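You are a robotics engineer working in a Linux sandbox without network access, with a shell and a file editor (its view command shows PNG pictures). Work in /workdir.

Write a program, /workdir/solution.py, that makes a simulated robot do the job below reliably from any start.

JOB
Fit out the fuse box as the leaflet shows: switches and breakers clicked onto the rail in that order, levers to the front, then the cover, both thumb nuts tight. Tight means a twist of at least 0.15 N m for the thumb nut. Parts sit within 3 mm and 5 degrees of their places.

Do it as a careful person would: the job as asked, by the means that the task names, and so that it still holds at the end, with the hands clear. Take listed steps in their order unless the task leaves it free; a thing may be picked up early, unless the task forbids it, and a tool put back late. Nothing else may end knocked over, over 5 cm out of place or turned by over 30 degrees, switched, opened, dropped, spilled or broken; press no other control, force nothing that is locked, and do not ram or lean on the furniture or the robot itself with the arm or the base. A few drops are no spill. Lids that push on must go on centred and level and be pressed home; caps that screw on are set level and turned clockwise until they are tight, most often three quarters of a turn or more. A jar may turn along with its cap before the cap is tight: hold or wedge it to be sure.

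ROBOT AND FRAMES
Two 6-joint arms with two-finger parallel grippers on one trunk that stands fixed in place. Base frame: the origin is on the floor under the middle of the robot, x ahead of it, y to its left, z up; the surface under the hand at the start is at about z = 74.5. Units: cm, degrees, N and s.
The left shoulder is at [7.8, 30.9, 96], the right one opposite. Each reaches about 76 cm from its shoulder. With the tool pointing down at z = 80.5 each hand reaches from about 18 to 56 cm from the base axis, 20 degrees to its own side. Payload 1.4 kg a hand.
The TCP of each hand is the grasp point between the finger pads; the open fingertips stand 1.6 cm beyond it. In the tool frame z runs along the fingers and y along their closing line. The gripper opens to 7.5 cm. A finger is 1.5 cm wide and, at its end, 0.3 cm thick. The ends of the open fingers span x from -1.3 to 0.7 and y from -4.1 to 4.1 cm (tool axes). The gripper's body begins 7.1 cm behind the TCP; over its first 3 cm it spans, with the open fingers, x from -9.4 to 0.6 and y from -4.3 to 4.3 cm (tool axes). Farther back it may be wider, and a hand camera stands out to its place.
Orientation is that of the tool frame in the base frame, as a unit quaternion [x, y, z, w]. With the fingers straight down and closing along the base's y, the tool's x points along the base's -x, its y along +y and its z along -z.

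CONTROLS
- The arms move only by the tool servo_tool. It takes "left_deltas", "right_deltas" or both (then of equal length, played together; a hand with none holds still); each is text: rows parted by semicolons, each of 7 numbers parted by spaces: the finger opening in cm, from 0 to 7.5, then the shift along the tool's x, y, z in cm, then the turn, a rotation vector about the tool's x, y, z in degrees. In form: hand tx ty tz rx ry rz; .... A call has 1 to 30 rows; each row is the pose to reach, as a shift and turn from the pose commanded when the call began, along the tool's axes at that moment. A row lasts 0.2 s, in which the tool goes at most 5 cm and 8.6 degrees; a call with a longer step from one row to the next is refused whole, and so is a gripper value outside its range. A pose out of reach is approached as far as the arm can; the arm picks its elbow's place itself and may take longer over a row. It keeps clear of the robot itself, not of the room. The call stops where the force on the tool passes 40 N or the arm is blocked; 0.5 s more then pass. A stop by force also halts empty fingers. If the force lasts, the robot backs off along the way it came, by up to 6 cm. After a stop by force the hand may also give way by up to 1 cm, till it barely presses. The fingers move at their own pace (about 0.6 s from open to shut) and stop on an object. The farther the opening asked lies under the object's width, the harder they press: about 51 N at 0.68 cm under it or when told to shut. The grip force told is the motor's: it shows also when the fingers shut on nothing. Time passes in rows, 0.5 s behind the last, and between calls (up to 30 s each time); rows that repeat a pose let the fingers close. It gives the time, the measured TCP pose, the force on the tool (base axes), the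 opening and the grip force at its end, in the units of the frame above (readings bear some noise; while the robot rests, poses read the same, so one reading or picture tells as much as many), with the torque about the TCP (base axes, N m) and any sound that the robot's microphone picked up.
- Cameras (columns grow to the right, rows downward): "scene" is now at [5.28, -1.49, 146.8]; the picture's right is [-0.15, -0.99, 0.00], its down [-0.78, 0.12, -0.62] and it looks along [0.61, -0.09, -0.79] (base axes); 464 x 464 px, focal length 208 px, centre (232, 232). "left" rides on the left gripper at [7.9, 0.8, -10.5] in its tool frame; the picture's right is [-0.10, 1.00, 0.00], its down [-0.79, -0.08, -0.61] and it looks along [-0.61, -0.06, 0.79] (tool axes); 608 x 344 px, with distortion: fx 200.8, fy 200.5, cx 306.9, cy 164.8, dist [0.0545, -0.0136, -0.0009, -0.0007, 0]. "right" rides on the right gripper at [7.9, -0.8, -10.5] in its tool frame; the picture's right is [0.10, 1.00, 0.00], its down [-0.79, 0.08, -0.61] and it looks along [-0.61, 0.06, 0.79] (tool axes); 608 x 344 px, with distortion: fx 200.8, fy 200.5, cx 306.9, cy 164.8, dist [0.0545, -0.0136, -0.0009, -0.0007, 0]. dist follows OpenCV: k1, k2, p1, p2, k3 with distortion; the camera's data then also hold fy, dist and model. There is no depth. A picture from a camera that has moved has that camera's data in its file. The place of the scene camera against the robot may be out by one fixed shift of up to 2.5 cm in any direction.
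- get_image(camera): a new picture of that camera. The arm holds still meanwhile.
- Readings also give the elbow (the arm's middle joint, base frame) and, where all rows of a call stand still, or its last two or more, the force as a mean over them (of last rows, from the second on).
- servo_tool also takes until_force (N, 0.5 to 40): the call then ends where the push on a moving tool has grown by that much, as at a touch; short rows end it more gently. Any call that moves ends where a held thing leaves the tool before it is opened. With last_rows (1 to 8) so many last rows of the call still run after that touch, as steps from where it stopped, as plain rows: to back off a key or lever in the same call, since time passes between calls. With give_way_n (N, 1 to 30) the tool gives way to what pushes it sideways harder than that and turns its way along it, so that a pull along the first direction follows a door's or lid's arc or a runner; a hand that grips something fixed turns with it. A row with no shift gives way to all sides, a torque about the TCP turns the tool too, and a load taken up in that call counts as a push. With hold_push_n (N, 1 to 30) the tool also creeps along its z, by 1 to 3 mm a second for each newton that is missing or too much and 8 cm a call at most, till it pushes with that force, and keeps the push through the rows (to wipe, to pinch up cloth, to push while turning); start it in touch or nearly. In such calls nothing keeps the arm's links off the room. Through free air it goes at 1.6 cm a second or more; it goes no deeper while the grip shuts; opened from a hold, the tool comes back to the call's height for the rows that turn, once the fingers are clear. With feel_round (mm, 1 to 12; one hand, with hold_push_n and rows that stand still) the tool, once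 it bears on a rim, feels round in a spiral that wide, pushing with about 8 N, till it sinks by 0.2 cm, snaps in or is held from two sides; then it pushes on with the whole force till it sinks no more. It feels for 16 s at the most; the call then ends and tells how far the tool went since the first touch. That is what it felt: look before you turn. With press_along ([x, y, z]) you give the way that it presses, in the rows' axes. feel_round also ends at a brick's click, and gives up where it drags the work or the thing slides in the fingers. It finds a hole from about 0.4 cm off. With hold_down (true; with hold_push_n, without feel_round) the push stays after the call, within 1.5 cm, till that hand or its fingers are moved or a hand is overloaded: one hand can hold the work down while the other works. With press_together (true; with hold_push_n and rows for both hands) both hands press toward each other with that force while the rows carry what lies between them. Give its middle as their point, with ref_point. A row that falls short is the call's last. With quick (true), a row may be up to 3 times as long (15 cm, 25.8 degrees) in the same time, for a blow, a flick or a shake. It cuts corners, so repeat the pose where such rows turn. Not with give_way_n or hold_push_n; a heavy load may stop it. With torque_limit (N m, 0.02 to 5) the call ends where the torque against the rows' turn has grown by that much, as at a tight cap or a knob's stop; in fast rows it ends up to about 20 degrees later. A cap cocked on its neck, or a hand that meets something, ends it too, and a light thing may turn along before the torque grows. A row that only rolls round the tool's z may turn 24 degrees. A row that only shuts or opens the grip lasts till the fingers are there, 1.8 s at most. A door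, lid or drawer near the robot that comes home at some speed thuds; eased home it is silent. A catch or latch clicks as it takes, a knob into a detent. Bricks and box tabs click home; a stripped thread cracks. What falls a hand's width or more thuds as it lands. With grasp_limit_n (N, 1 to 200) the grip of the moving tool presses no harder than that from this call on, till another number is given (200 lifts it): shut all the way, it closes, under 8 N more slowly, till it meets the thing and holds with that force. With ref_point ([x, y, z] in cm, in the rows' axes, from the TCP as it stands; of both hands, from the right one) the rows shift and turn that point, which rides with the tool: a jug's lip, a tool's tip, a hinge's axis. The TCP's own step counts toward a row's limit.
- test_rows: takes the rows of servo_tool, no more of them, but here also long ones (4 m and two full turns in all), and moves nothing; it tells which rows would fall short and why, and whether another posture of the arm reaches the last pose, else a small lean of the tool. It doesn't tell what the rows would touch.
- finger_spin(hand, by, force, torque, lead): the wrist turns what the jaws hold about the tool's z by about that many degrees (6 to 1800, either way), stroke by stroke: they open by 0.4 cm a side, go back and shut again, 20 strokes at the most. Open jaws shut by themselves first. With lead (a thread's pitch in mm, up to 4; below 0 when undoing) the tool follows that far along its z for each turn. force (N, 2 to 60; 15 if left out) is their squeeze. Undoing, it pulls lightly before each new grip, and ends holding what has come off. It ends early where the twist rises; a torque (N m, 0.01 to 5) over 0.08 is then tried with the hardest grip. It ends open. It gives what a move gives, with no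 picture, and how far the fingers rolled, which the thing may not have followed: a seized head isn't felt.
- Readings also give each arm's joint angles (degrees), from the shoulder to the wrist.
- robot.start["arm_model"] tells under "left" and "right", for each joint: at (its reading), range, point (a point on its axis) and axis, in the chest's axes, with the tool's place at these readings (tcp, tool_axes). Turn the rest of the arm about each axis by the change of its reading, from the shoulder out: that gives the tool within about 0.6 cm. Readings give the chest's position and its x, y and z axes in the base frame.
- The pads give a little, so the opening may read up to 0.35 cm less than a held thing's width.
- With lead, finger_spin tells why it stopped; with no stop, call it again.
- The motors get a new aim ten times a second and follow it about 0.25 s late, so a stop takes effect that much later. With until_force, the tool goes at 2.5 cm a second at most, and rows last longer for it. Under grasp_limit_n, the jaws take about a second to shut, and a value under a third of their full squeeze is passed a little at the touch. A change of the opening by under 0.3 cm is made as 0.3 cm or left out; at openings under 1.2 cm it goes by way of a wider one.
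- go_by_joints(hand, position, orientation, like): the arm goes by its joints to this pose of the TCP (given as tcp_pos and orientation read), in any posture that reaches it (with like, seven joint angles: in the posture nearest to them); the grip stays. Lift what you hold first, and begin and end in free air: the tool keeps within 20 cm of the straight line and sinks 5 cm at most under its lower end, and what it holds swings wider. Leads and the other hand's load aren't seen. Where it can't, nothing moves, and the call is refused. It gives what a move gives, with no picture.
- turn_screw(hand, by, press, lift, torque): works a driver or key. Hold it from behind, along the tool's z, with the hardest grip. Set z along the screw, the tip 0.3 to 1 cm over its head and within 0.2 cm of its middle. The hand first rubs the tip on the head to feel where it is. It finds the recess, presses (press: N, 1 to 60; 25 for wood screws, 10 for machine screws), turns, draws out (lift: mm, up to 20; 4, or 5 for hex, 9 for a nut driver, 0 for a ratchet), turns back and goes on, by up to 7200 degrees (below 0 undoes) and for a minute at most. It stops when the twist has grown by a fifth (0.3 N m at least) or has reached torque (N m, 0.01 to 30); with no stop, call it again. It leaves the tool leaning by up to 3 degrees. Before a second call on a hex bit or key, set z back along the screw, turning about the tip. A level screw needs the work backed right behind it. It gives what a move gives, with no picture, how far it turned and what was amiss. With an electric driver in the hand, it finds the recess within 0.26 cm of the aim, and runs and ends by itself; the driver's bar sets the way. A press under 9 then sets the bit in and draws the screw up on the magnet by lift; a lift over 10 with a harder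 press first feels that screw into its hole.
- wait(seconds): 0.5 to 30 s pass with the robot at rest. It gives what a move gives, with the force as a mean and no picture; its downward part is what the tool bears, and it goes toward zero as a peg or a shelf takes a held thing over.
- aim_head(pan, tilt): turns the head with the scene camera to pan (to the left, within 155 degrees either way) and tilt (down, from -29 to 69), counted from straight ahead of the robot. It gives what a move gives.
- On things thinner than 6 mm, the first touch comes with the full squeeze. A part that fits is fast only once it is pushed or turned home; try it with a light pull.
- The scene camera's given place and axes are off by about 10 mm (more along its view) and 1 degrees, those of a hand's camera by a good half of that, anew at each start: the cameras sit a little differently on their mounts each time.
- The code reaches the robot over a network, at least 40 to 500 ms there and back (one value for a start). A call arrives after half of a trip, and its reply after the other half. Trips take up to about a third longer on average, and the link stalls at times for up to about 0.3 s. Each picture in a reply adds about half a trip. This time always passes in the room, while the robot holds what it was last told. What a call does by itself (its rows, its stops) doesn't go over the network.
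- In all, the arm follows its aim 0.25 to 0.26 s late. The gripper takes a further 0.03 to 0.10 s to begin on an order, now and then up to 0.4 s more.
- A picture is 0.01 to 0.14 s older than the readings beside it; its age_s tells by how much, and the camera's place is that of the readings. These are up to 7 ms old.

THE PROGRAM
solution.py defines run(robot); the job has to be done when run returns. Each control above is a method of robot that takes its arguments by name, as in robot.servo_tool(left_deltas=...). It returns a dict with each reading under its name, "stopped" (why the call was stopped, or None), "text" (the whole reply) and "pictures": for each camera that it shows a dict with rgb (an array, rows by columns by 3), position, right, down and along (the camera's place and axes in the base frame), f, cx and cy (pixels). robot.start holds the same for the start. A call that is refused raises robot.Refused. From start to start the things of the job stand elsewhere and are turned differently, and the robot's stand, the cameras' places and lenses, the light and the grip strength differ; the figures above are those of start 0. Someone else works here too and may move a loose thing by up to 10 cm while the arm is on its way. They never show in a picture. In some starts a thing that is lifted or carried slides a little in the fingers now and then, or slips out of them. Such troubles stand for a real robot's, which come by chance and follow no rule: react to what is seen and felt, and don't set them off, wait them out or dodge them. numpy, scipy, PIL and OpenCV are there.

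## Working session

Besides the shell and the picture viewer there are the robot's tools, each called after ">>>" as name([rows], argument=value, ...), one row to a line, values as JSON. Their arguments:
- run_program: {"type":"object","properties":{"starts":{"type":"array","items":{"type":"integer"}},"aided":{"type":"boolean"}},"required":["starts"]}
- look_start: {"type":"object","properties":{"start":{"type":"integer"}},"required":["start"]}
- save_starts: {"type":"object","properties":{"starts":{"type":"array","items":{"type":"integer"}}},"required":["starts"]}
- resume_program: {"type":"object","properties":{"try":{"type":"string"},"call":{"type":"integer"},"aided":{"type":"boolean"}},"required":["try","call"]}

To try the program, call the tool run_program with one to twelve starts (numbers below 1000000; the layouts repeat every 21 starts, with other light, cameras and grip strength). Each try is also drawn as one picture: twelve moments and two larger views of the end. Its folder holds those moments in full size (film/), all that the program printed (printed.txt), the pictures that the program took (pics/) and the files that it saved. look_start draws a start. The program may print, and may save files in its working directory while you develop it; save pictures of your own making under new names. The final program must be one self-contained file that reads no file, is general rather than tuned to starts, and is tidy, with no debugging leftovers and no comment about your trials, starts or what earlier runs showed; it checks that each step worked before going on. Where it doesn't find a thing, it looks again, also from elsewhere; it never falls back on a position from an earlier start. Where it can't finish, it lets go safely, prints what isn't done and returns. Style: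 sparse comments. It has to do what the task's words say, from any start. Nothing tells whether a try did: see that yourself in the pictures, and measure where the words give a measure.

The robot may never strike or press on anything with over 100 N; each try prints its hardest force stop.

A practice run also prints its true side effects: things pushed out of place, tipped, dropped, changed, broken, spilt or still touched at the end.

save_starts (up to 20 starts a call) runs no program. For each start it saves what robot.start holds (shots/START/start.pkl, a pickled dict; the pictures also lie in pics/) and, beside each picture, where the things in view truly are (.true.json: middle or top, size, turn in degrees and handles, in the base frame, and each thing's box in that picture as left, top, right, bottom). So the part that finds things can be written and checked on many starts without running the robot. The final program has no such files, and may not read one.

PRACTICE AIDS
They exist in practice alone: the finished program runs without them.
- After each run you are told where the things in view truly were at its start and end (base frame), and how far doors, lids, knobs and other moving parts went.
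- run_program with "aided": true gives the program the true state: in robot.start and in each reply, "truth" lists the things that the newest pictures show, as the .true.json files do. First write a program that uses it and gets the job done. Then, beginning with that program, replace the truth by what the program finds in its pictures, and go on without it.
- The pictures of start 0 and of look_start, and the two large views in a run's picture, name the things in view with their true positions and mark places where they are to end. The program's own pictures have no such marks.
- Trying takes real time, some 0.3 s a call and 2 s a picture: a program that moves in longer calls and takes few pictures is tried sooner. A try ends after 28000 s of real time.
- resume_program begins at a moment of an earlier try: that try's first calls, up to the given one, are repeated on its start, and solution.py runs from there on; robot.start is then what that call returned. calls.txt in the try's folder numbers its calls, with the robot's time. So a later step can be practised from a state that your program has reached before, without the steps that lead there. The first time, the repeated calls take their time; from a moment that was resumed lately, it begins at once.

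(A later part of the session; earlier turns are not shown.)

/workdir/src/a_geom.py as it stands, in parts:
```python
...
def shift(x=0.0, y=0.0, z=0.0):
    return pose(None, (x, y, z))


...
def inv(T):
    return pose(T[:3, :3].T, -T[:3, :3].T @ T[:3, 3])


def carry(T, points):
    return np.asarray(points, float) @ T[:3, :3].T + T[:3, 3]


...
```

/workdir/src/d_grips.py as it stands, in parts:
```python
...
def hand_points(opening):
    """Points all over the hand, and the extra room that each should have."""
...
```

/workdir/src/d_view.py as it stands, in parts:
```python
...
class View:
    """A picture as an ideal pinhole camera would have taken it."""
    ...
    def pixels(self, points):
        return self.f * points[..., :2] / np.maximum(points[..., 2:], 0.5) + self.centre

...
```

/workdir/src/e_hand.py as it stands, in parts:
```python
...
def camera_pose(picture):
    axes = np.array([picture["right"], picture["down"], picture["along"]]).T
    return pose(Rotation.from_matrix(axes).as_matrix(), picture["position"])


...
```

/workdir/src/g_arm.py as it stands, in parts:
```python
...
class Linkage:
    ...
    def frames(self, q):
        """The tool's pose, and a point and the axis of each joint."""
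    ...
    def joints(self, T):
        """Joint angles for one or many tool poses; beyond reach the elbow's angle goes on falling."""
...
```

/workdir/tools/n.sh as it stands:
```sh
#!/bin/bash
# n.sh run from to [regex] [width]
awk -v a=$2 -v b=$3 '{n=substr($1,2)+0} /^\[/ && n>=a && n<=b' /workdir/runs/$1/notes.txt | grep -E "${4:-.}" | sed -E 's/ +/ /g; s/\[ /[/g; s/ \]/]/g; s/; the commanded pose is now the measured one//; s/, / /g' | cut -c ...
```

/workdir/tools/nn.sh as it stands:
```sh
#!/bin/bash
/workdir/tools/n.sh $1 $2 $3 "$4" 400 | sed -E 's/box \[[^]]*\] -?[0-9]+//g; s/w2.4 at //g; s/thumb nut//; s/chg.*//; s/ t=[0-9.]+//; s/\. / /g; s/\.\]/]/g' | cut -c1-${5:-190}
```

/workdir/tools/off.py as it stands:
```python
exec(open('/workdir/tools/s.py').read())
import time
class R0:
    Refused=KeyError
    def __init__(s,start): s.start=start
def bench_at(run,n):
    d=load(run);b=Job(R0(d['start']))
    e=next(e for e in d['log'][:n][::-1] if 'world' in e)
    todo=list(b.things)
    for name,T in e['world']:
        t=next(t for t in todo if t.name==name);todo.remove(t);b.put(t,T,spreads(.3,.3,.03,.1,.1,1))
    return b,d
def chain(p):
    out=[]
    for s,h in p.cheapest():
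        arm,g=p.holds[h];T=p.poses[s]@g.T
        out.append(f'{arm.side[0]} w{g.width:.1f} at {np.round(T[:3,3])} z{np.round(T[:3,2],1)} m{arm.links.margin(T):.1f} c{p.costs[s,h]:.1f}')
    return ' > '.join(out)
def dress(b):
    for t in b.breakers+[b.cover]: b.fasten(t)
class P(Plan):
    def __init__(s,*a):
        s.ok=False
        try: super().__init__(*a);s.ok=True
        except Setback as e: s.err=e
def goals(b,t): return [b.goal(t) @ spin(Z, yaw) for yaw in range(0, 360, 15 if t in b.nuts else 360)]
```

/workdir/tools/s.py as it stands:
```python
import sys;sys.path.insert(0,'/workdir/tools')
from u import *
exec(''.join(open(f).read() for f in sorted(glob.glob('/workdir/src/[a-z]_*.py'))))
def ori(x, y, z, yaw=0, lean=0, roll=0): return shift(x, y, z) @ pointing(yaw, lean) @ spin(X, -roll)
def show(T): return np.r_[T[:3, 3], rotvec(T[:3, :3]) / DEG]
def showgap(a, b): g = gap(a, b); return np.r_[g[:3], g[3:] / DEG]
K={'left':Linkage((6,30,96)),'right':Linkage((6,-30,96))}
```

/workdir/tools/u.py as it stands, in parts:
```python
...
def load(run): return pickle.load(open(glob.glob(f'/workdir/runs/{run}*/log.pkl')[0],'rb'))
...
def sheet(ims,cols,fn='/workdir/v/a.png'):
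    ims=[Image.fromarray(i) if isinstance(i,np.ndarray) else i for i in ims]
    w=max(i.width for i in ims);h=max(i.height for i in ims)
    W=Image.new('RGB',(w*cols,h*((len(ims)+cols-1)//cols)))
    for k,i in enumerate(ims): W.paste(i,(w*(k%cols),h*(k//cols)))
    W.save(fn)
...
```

```bash
cd /workdir && tools/nn.sh 016_start8 361 369 'servo|fit |NOFIT'; tools/nn.sh 016_start8 313 317 'servo|fit |NOFIT';  tools/nn.sh 016_start1 433 437 .; tools/nn.sh 016_start1 459 466 . 150; python3 tools/o.py 016_start8 4 3 361:250,70,360,170 364:250,70,360,170 369:250,70,360,170r 394:250,70,360,170 397:250,70,360,170 397:250,70,360,170r
```

```text
[361] fit  q0.92/40/x0 at [39.08 9.92 86.47 0.95 0.87 -106.16] 
[361] fit fuse box q0.89/527/x3 at [39.06 -1.92 74.54 -0.17 0.32 -0.93] 
[362] servo l [39.82 10.73 86.86] F [-2.4 -0.8 -0.4] g 2.25 58.4 
[363] servo l [39.93 10.61 86.87] F [-0.2 0.5 -0.7] g 2.25 57.8 
[364] fit  q0.61/40/x6 q0.69/37/x1 q0.71/37/x0 at [39.34 10.16 84.42 0.06 0.99 -106.35] 
[364] fit fuse box q0.89/519/x1 at [39.05 -1.95 74.54 -0.17 0.32 -1.05] 
[365] servo l [39.96 10.39 86.03] F [1.0 1.6 1.1] g 2.25 58.1 
[366] servo l [39.96 10.37 86.03] F [-0.1 1.2 0.9] g 2.25 57.6 
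[367] servo l [39.96 10.37 86.02] F [1.1 2.0 1.5] g 2.25 58.2 
[368] servo l [39.96 10.37 86.02] F [2.1 1.8 1.4] g 2.25 58.0 
[369] NOFIT  q0.51/42/x5 q0.62/43/x1 q0.59/40/x0 at [39.39 9.89 83.55 -0.35 0.19 -105.79] 
[369] fit fuse box q0.89/506/x1 at [38.99 -2.02 74.54 -0.17 0.32 -1.18] 
[313] fit cover board q1.00/35/x0 at [46.72 -35.61 74.47 -0.13 0 1.01] 
[313] fit  q0.79/64/x0 at [27.04 -41.16 76.12 -56.63 74.57 59.23] 
[314] servo r [27.38 -38.48 77.37] F [-0.7 -0.2 2.5] g 3.77 0.1 
[315] servo r [26.8 -38.48 76.16] F [-1.5 -0.4 -0.3] g 3.77 0.1 
[316] servo r [26.87 -38.49 76.14] F [-2.4 1.2 3.7] g 3.76 0.1 
[317] servo r [26.69 -38.49 76.33] F [-1.99 1.36 3.64] g 5.14 0.1 
[433] servo r [34.53 -44.3 87.15] F [-1.0 0.5 0.1] g 2.92 0.1 
[434] servo r [35.57 -45.03 83.66] F [-1.5 1.1 3.2] g 2.92 0.0 the right forearm leant on something up to 21 N
[435] pic right
[435] fit cover board q1.00/62/x15 at [47.38 -35.98 74.44 -0.01 0.15 -2.31] 
[435] fit  q0.72/111/x0 q0.70/108/x0 at [34.84 -44.4 75.25 -52.33 60.79 66.93] 
[435] REL  [-2.97 -54.23 -6.89 -52.82 60.09 67.61] TRUE [0.01 -11.8 8.9] yaw 10.0 tilt 0  TRUE [-2.99 -40.86 1.1] yaw 270.0 tilt 75 
[436] servo r [35.83 -44.47 82.31] F [0.6 2.2 -2.2] g 2.92 0.0 stopped in row 3 (right hand): the arm was blocked the right forearm leant on something up to 35 N | stops so far: 1
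[436] SETBACK stopped in row 3 (right hand): the arm was blocked
[437] servo r [35.79 -44.7 83.01] F [0.03 0.13 -0.33] g 4.32 0.0 the right forearm leant on something up to 8 N | stops so far: 1
[459] pic right
[459] fit cover board q0.96/48/x0 at [47.38 -35.96 74.43 -0.01 0.19 -2.22] 
[459] fit  q0.95/97/x0 at [34.83 -44.35 75.3 -52.04 62 67.46] 
[459] REL  [-2.97 -54.19 -6.82 -52.57 61.31 68.13] TRUE [0.01 -11.8 8.9] yaw 10.0 tilt 0  TRUE [-2.99 -40.86 1.1] yaw 270.0 tilt 75 
[460] servo r [35.02 -42.29 78.32] F [0.0 0.0 -0.3] g 3.16 0.0 stops so far: 2
[461] servo r [35.06 -42.39 78.45] F [-1.0 -0.7 -0.2] g 3.16 0.1 stops so far: 2
[462] pic right
[462] fit cover board q0.87/38/x0 at [47.37 -35.98 74.43 -0.01 0.19 -2.3] 
[462] fit  q0.89/93/x0 at [34.79 -44.35 75.3 -52.02 62.14 67.28] 
[462] REL  [-3.01 -54.19 -6.83 -52.55 61.45 67.95] TRUE [0.01 -11.8 8.9] yaw 10.0 tilt 0  TRUE [-2.99 -40.86 1.1] yaw 270.0 tilt 75 
[463] servo r [35.16 -42.47 78.41] F [1.0 -1.0 0.8] g 3.16 0.1 stops so far: 2
[464] servo r [35.13 -42.44 77.03] F [-2.5 0.1 8.8] g 3.13 0.0 stops so far: 2
[465] servo r [35.14 -42.41 76.99] F [-3.0 1.5 12.4] g 3.13 0.0 stops so far: 2
[465] SETBACK the fingers did not get round the 
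[466] servo r [34.73 -42.4 77.06] F [-1.81 0.85 4.24] g 4.52 0.0 stops so far: 2
```

View /workdir/v/a.png

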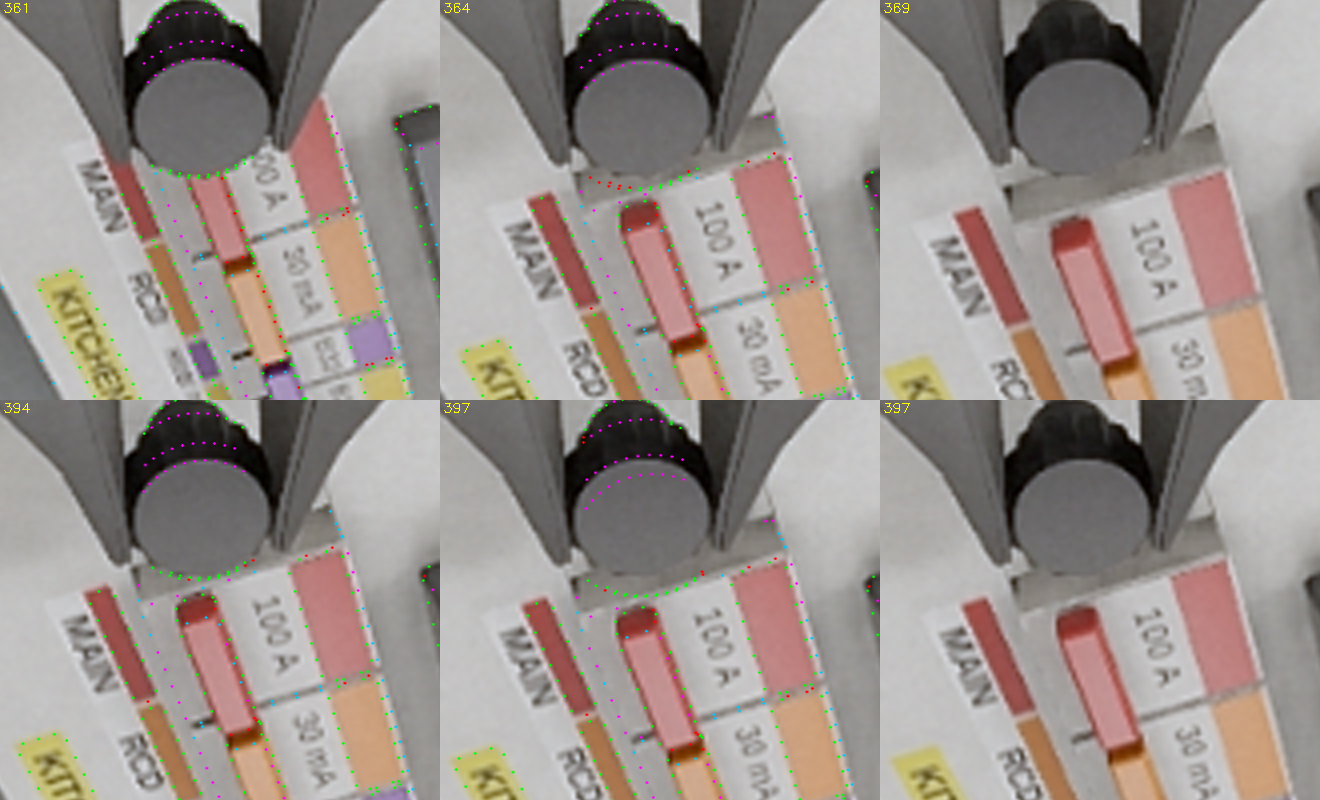

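```bash
cd /workdir && grep -h "leant" runs/01*/notes.txt | wc -l; cat > /tmp/t.py <<'E'
exec(open('tools/off.py').read())
d=load('016_start1');L=d['log']
for n in (433,434,436,446,448,464,483):
    e=L[n-1];T=e['read'];k=K['right'];q=k.joints(T);_,pts,ax=k.frames(q)
    hp=carry(T,hand_points(3.)[0]);i=hp[:,1].argmin()
    print(n,q.round(0),'x',T[:3,0],'elbow',pts[2],'j4',pts[3],'wrist',pts[4],hp[i],[l for l in e['r']['text'].split('\n') if 'leant' in l])
p=L[5]['r']['pictures']['scene'];v=View(p);C=inv(camera_pose(p))@shift(-1.6,2,0)
im=cv2.resize(p['rgb'],None,fx=2,fy=2)
for y in (-55,-60,-65):
  for z in (74.5,96):
    for x in range(10,70,5):
        u=v.pixels(carry(C,(x,y,z)))*2;cv2.circle(im,tuple(u.astype(int).tolist()),2,(255,0,0) if z>80 else (0,0,255),-1)
sheet([im[250:850,500:],np.ascontiguousarray(L[434]['r']['pictures']['right']['rgb'][::-1,::-1])],2)
E
python3 /tmp/t.py
```

```text
7
433 [23. 34. 90. 57.  3.  1.] x [-0.91 -0.41  0.04] elbow [ 21.54 -23.24 117.76] j4 [ 43.11 -13.87 108.65] wrist [ 42.84 -13.99 101.26] [ 29.58 -22.55  96.13] []
434 [23. 34. 91. 57.  3.  1.] x [-0.91 -0.41  0.04] elbow [ 21.49 -23.28 117.8 ] j4 [ 43.   -13.95 108.51] wrist [ 42.71 -14.07 101.12] [ 29.44 -22.64  96.01] []
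436 [23. 34. 91. 57.  3.  1.] x [-0.91 -0.41  0.04] elbow [ 21.49 -23.29 117.81] j4 [ 43.05 -13.95 108.62] wrist [ 42.75 -14.08 101.23] [ 29.46 -22.65  96.15] []
446 [23. 32. 86. 65.  2.  2.] x [-0.91 -0.42  0.05] elbow [ 20.63 -23.68 118.42] j4 [ 43.09 -13.97 112.29] wrist [ 42.74 -14.12 104.9 ] [ 29.53 -22.86  99.95] []
448 [-24.  48.  72.  62.   2.  -6.] x [-0.86  0.5   0.04] elbow [ 25.69 -38.81 113.71] j4 [ 47.84 -48.73 106.83] wrist [ 47.62 -48.63  99.43] [ 49.79 -55.43 107.46] []
464 [  44.   56.   49.   77.    2. -104.] x [-0.49  0.87  0.03] elbow [ 23.21 -13.49 110.82] j4 [ 41.41   3.96 110.15] wrist [ 41.19   3.75 102.75] [ 40.24  -2.83 111.19] []
483 [ 45.  56.  44.  77.  -1. -82.] x [-0.8   0.6  -0.02] elbow [ 22.86 -12.97 110.65] j4 [ 40.58   4.92 112.11] wrist [ 40.78   5.12 104.72] [ 41.73  -1.6  113.04] []Traceback (most recent call last):
  File "/tmp/t.py", line 13, in <module>
    sheet([im[250:850,500:],np.ascontiguousarray(L[434]['r']['pictures']['right']['rgb'][::-1,::-1])],2)
                                                 ~~~~~~~~~~~~~~~~~~~~~~~^^^^^^^^^
KeyError: 'right'
```

View /workdir/v/a.png

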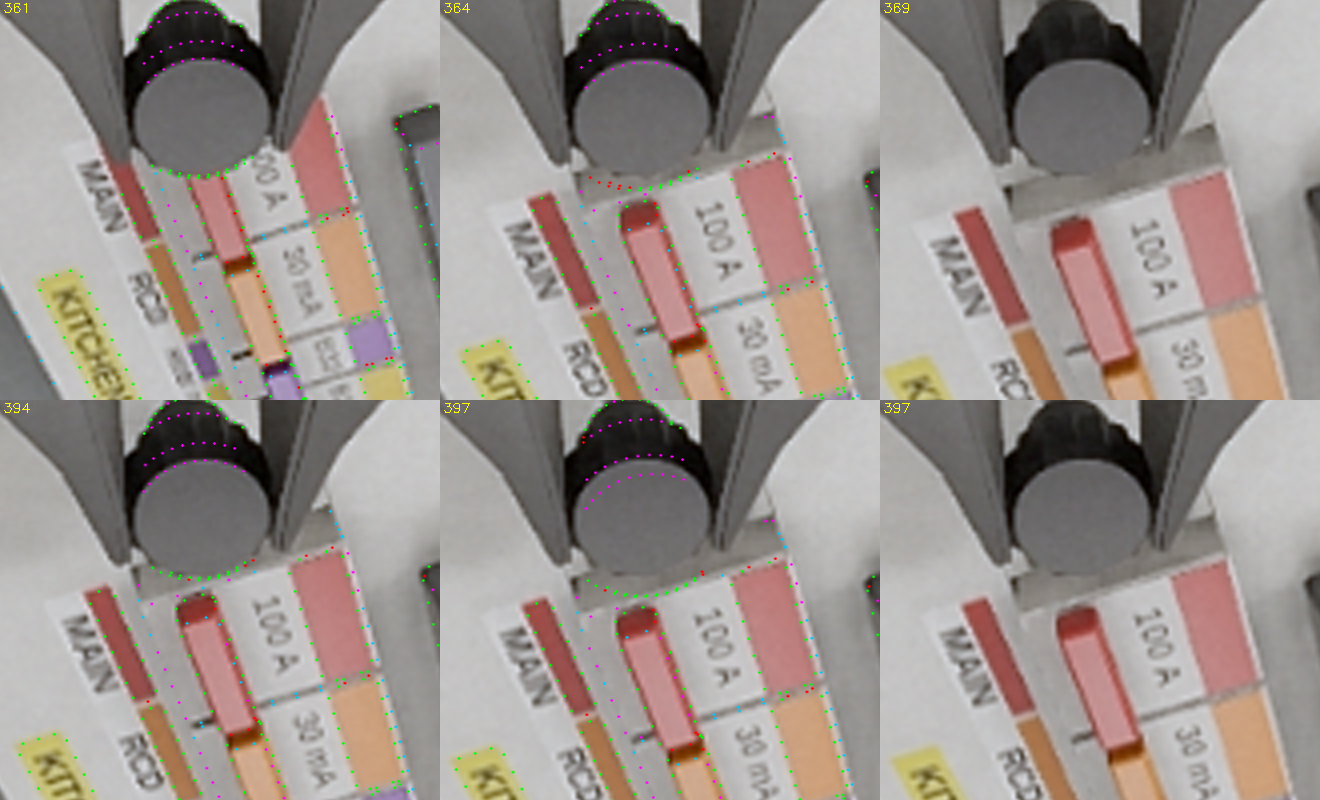

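```bash
cd /workdir; ls; ls src exp tools; wc -l src/*.py; ls tries 2>/dev/null | tail -20
```

```text
exp
pics
runs
shots
solution.py
src
start0
tools
v
exp:
e1.py
e2.py
e3.py
e4.py
e5.py
e6.py
e7.py
e8.py
lib.py
lib0.py

src:
a_geom.py
b_shape.py
c_models.py
d_grips.py
d_view.py
e_hand.py
f_belief.py
g_arm.py
h_see.py
i_move.py
i_search.py
j_plan.py
k_handle.py
m_job.py

tools:
b.sh
ba.py
ba2.py
dims.py
dry.py
e_hand_old.py
ed.py
em.pkl
em.py
em2.py
fba.py
fing.py
kin.py
lay.py
m.py
mounts.pkl
n.sh
nn.sh
o.py
off.py
reach.py
s.py
tg.py
u.py
   91 src/a_geom.py
  109 src/b_shape.py
   78 src/c_models.py
   73 src/d_grips.py
  213 src/d_view.py
   57 src/e_hand.py
   76 src/f_belief.py
  182 src/g_arm.py
   88 src/h_see.py
   61 src/i_move.py
  161 src/i_search.py
  113 src/j_plan.py
  115 src/k_handle.py
  289 src/m_job.py
 1706 total
```

```bash
cd /workdir; cat src/a_geom.py src/b_shape.py src/c_models.py
```

```text
"""Fits out the fuse box: switches and breakers, cover, thumb nuts. Lengths are in cm."""
import contextlib
import functools
import itertools

import cv2
import numpy as np
from scipy.linalg import block_diag
from scipy.spatial.transform import Rotation

X, Y, Z = np.eye(3)
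DEG = np.pi / 180
TABLE_Z = 74.5


class Setback(Exception):
    """A step went otherwise than planned."""


# ---------------------------------------------------------------- poses

def unit(v):
    return v / (np.linalg.norm(v, axis=-1, keepdims=True) + 1e-12)


def pose(turn=None, place=(0, 0, 0)):
    T = np.eye(4)
    if turn is not None:
        T[:3, :3] = turn
    T[:3, 3] = place
    return T


def rot(vector):
    return cv2.Rodrigues(np.asarray(vector, float))[0]


def rotvec(turn):
    return Rotation.from_matrix(turn).as_rotvec()


def shift(x=0.0, y=0.0, z=0.0):
    return pose(None, (x, y, z))


def spin(axis, degrees, about=(0, 0, 0)):
    turn = rot(np.asarray(axis) * degrees * DEG)
    return pose(turn, about - turn @ about)


def inv(T):
    return pose(T[:3, :3].T, -T[:3, :3].T @ T[:3, 3])


def carry(T, points):
    return np.asarray(points, float) @ T[:3, :3].T + T[:3, 3]


def carry_each(poses, points):
    return points @ poses[:, :3, :3].transpose(0, 2, 1) + poses[:, None, :3, 3]


def nudged(T, step):
    """T shifted by step[:3] and turned about its own origin by step[3:], in the outer axes."""
    return pose(rot(step[3:]) @ T[:3, :3], T[:3, 3] + step[:3])


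def gap(T, goal):
    return np.r_[goal[:3, 3] - T[:3, 3], rotvec(goal[:3, :3] @ T[:3, :3].T)]


def apart(T, goal):
    step = gap(T, goal)
    return np.linalg.norm(step[:3]), np.linalg.norm(step[3:]) / DEG


def yaw_of(T):
    return np.arctan2(T[1, 0] - T[0, 1], T[0, 0] + T[1, 1]) / DEG


def tilt_of(T):
    return np.arccos(np.clip(T[2, 2], -1, 1)) / DEG


def standing(x, y, z, yaw=0.0):
    return shift(x, y, z) @ spin(Z, yaw)


def pointing(yaw=0.0, lean=0.0):
    """A tool that points down, its fingers swung away from the camera by lean."""
    return spin(Z, yaw) @ spin(Y, 180 - lean)


# ---------------------------------------------------------------- solid models

class Shape:
    """Blocks and upright cylinders, each given as (x range, y range, z range, colour, is round)."""

    def __init__(self, solids, spacing=0.45):
        self.solids = solids
        spans = np.sort(np.array([s[:3] for s in solids], float), axis=2)
        self.lo, self.hi = spans[:, :, 0], spans[:, :, 1]
        self.colour = np.array([s[3] for s in solids], float)
        self.round = np.array([len(s) > 4 for s in solids])
        self.spacing, self.coarseness = spacing, np.sqrt(spacing / 0.45)
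        marks = [m for i in range(len(solids)) for m in self._fixed_marks(i)]
        self.marks = np.array(marks)
        self.skin = self.points(self.marks)
        self.middle = (self.lo.min(0) + self.hi.max(0)) / 2

    def _steps(self, length):
        n = max(1, int(round(length / self.spacing / (1 + length / 25))))
        return (np.arange(n) + 0.5) / n

    def _fixed_marks(self, i):
        """Rows of: solid, place within its bounds (0 to 1), direction of the edge."""
        size = self.hi[i] - self.lo[i]
        levels = (1,) if size[2] < 0.05 else (0, 1)
        if self.round[i]:
            for a, w in itertools.product(2 * np.pi * self._steps(max(2.8, np.pi * size[0])), levels):
                yield i, 0.5 + np.cos(a) / 2, 0.5 + np.sin(a) / 2, w, -np.sin(a), np.cos(a), 0
            return
        for side, w in itertools.product((0, 1), levels):
            yield from ((i, t, side, w, 1, 0, 0) for t in self._steps(size[0]))
            yield from ((i, side, t, w, 0, 1, 0) for t in self._steps(size[1]))
            if size[2] > 0.35:
                yield from ((i, side, w, t, 0, 0, 1) for t in self._steps(size[2]))

    def marks_from(self, eye):
        marks = [self.marks]
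        for i in np.flatnonzero(self.round & (self.hi[:, 2] - self.lo[:, 2] > 0.35)):
            size = self.hi[i] - self.lo[i]
            to = (eye - self.lo[i] - size / 2)[:2]
            half = np.arccos(min(1.0, size[0] / 2 / (np.linalg.norm(to) + 1e-9)))
            for a in np.arctan2(to[1], to[0]) + np.array([-half, half]):
                marks.append([(i, 0.5 + np.cos(a) / 2, 0.5 + np.sin(a) / 2, t, 0, 0, 1)
                              for t in self._steps(size[2])])
        return np.vstack(marks)

    def points(self, marks):
        i = marks[:, 0].astype(int)
        return self.lo[i] + marks[:, 1:4] * (self.hi[i] - self.lo[i])

    def joined(self, other, offset):
        moved = [(*np.add(solid[:3], np.array(offset)[:, None]), *solid[3:]) for solid in other.solids]
        return Shape(self.solids + moved, self.spacing)

    def distance(self, points, most):
        """Signed distance of points from the shape, told up to most."""
        found = np.full(len(points), float(most))
        near = np.flatnonzero(((points > self.lo.min(0) - most) & (points < self.hi.max(0) + most)).all(1))
        for lo, hi, is_round in zip(self.lo, self.hi, self.round):
            if len(near) and hi[2] - lo[2] > 0.03:
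                off, half = np.abs(points[near] - (lo + hi) / 2), (hi - lo) / 2
                out = np.c_[np.hypot(off[:, 0], off[:, 1]), off[:, 2]] - half[1:] if is_round else off - half
                away = np.linalg.norm(np.maximum(out, 0), axis=1) + np.minimum(out.max(1), 0)
                found[near] = np.minimum(found[near], away)
        return found

    def cast(self, eye, rays):
        """For each ray: how far along it the first solid lies, that solid, and the face's axis."""
        n = len(rays)
        depth, solid, face = np.full(n, np.inf), np.zeros(n, int), np.zeros(n, int)
        slope = 1 / np.where(np.abs(rays) < 1e-9, 1e-9, rays)
        a, b = (self.lo.min(0) - eye) * slope, (self.hi.max(0) - eye) * slope
        some = np.flatnonzero(np.minimum(a, b).max(1) <= np.maximum(a, b).min(1))
        if not len(some):
            return depth, solid, face
        rays, slope = rays[some], slope[some].T[:, :, None].astype(np.float32)
        a = (self.lo - eye).T[:, None].astype(np.float32) * slope
        b = (self.hi - eye).T[:, None].astype(np.float32) * slope
        near, far = np.minimum(a, b), np.maximum(a, b)
        r = self.round
        if r.any():
            off = eye[:2] - (self.lo[r, :2] + self.hi[r, :2]) / 2
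            square = (rays[:, :2] ** 2).sum(1)[:, None] + 1e-12
            mid = -rays[:, :2] @ off.T / square
            rest = mid ** 2 - ((off ** 2).sum(1) - (self.hi[r, 0] - self.lo[r, 0]) ** 2 / 4) / square
            half = np.where(rest > 0, np.sqrt(np.abs(rest)), -1)
            near[:2, :, r], far[:2, :, r] = mid - half, mid + half
        enter = near.max(0)
        enter[(enter > far.min(0)) | (enter <= 0)] = np.inf
        first, each = enter.argmin(1), np.arange(len(some))
        depth[some], solid[some], face[some] = enter[each, first], first, near[:, each, first].argmax(0)
        return depth, solid, face


def cast_all(bodies, rays, favour=0.0):
    """Depth, colour and face normal along camera rays; bodies are (shape, pose in the camera).

    The first body still shows where it has sunk by favour into another.
    """
    depth = np.full(len(rays), 1e4)
    colour, normal = np.tile(np.array(TABLE, float), (len(rays), 1)), np.zeros((len(rays), 3))
    for k, (shape, T) in enumerate(bodies):
        t, solid, face = shape.cast(inv(T)[:3, 3], rays @ T[:3, :3])
        t += favour * (k > 0)
        hit = t < depth
        depth[hit], colour[hit], normal[hit] = t[hit], shape.colour[solid[hit]], T[:3, :3].T[face[hit]]
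    return depth, colour, normal


# ---------------------------------------------------------------- the parts
# Origins lie under the middle; x points to the back (away from the levers), y to the left.

TABLE, WHITE, WOOD, DARK = (125, 125, 125), (160, 158, 153), (165, 135, 95), (50, 50, 52)
GREY, STEEL, BRASS, BLACK = (85, 85, 88), (150, 150, 152), (150, 112, 40), (35, 35, 35)
TINTS = {"red": (185, 50, 45), "orange": (215, 120, 40), "purple": (130, 70, 165), "yellow": (210, 175, 40),
         "blue": (45, 90, 175), "black": (50, 50, 50), "green": (50, 150, 75)}
WIDTHS = {name: 3.6 if name in ("red", "orange") else 1.8 for name in TINTS}
LEAFLET_ORDER = ("red", "orange", "purple", "yellow", "blue", "black", "green")

SHOULDER, NOSE, HALF_NOSE, GROOVE = 4.82, 6.43, 2.25, 0.45
RAIL_TOP, RIM, STUD_TOP, STUD_Y = 2.52, 7.07, 8.5, 11.8
PLATE, BAR_X, BAR_TOP = 0.3, 4.47, 1.9
COVER_ON_BOARD = (2, 0, 2.1)
KNURL, NUT_TOP, NUT_RADIUS, SHANK_RADIUS = 2.2, 2.88, 1.18, 0.78


def span(half, middle=0.0):
    return middle - half, middle + half


def disc(x, y, radius, heights, colour):
    return span(radius, x), span(radius, y), heights, colour, True


def slot_y(name):
    before = sum(WIDTHS[other] for other in LEAFLET_ORDER[:LEAFLET_ORDER.index(name)])
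    return sum(WIDTHS.values()) / 2 - before - WIDTHS[name] / 2


def box_shape():
    solids = [(span(9), span(15), (0, 1.5), WOOD), (span(7.2), span(13.2), (1.5, 1.8), WHITE),
              (span(1.75), span(9.5), (RAIL_TOP - 0.04, RAIL_TOP), STEEL)]
    solids += [(span(0.25), span(0.6, 2.5 * k), span(0.01, RAIL_TOP), DARK) for k in range(-3, 4)]
    for k, tint in ((1, (30, 90, 45)), (-1, (27, 54, 105))):
        solids += [(span(0.15, 7.35 * k), span(13.5), (1.5, RIM), WHITE),
                   (span(7.2), span(0.15, 13.35 * k), (1.5, RIM), WHITE),
                   (span(2.07), (8.18 * k, 8.95 * k), (RAIL_TOP, 4.5), GREY),
                   disc(0, STUD_Y * k, 0.7, (1.8, RIM), WHITE), disc(0, STUD_Y * k, 0.2, (RIM, STUD_TOP), STEEL),
                   ((5.74, 6.98), (k, 9 * k), (1.8, 2.7), tint), ((6.1, 6.98), (1.35 * k, 8.55 * k), (2.7, 3.12), BRASS)]
    return Shape(solids)


def cover_shape():
    plate, face = (0, PLATE), span(0.01, PLATE)
    solids = [(span(0.6, BAR_X), span(5.95), (PLATE, BAR_TOP), GREY), (span(0.6, -6), span(4.5), face, (200, 180, 70))]
    solids += [((-3.48, -2.9), span(WIDTHS[name] / 2 - 0.11, slot_y(name)), face, TINTS[name]) for name in TINTS]
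    for k in (1, -1):
        solids += [((2.34 * k, 7.5 * k), span(13.5), plate, WHITE), (span(2.34), (8.23 * k, 13.5 * k), plate, WHITE),
                   disc(0, STUD_Y * k, 0.3, face, DARK)]
    return Shape(solids)


def breaker_shape(name):
    half = WIDTHS[name] / 2 - 0.06
    solids = [(span(4.1), span(half), (GROOVE, SHOULDER), WHITE), (span(HALF_NOSE), span(half), (SHOULDER, NOSE), WHITE),
              ((-1.5, -0.7), span(half - 0.16), (NOSE, 7.2), TINTS[name]),
              ((0.96, 2.12), span(half - 0.04), span(0.01, NOSE), TINTS[name])]
    for k in (1, -1):
        solids.append(((1.8 * k, 4.1 * k), span(half), (0, GROOVE), WHITE))
        solids += [disc(3.2 * k, y, 0.3, span(0.01, SHOULDER), DARK) for y in ((-0.9, 0.9) if half > 1 else (0,))]
    return Shape(solids)


def nut_shape():
    return Shape([disc(0, 0, NUT_RADIUS, (1.6, 2.68), BLACK), disc(0, 0, 1, (1.38, NUT_TOP), BLACK),
                  disc(0, 0, SHANK_RADIUS, (0, 1.38), BLACK)], spacing=0.12)


def breaker_board_shape():
    return Shape([(span(11), span(11), (0, 0.7), WOOD)]
                 + [(span(1.72, x), span(10.5), (0.7, 1.6), WOOD) for x in (-5.8, 5.8)])


def cover_board_shape():
    return Shape([(span(10), span(14.5), (0, 0.9), WOOD)])
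```

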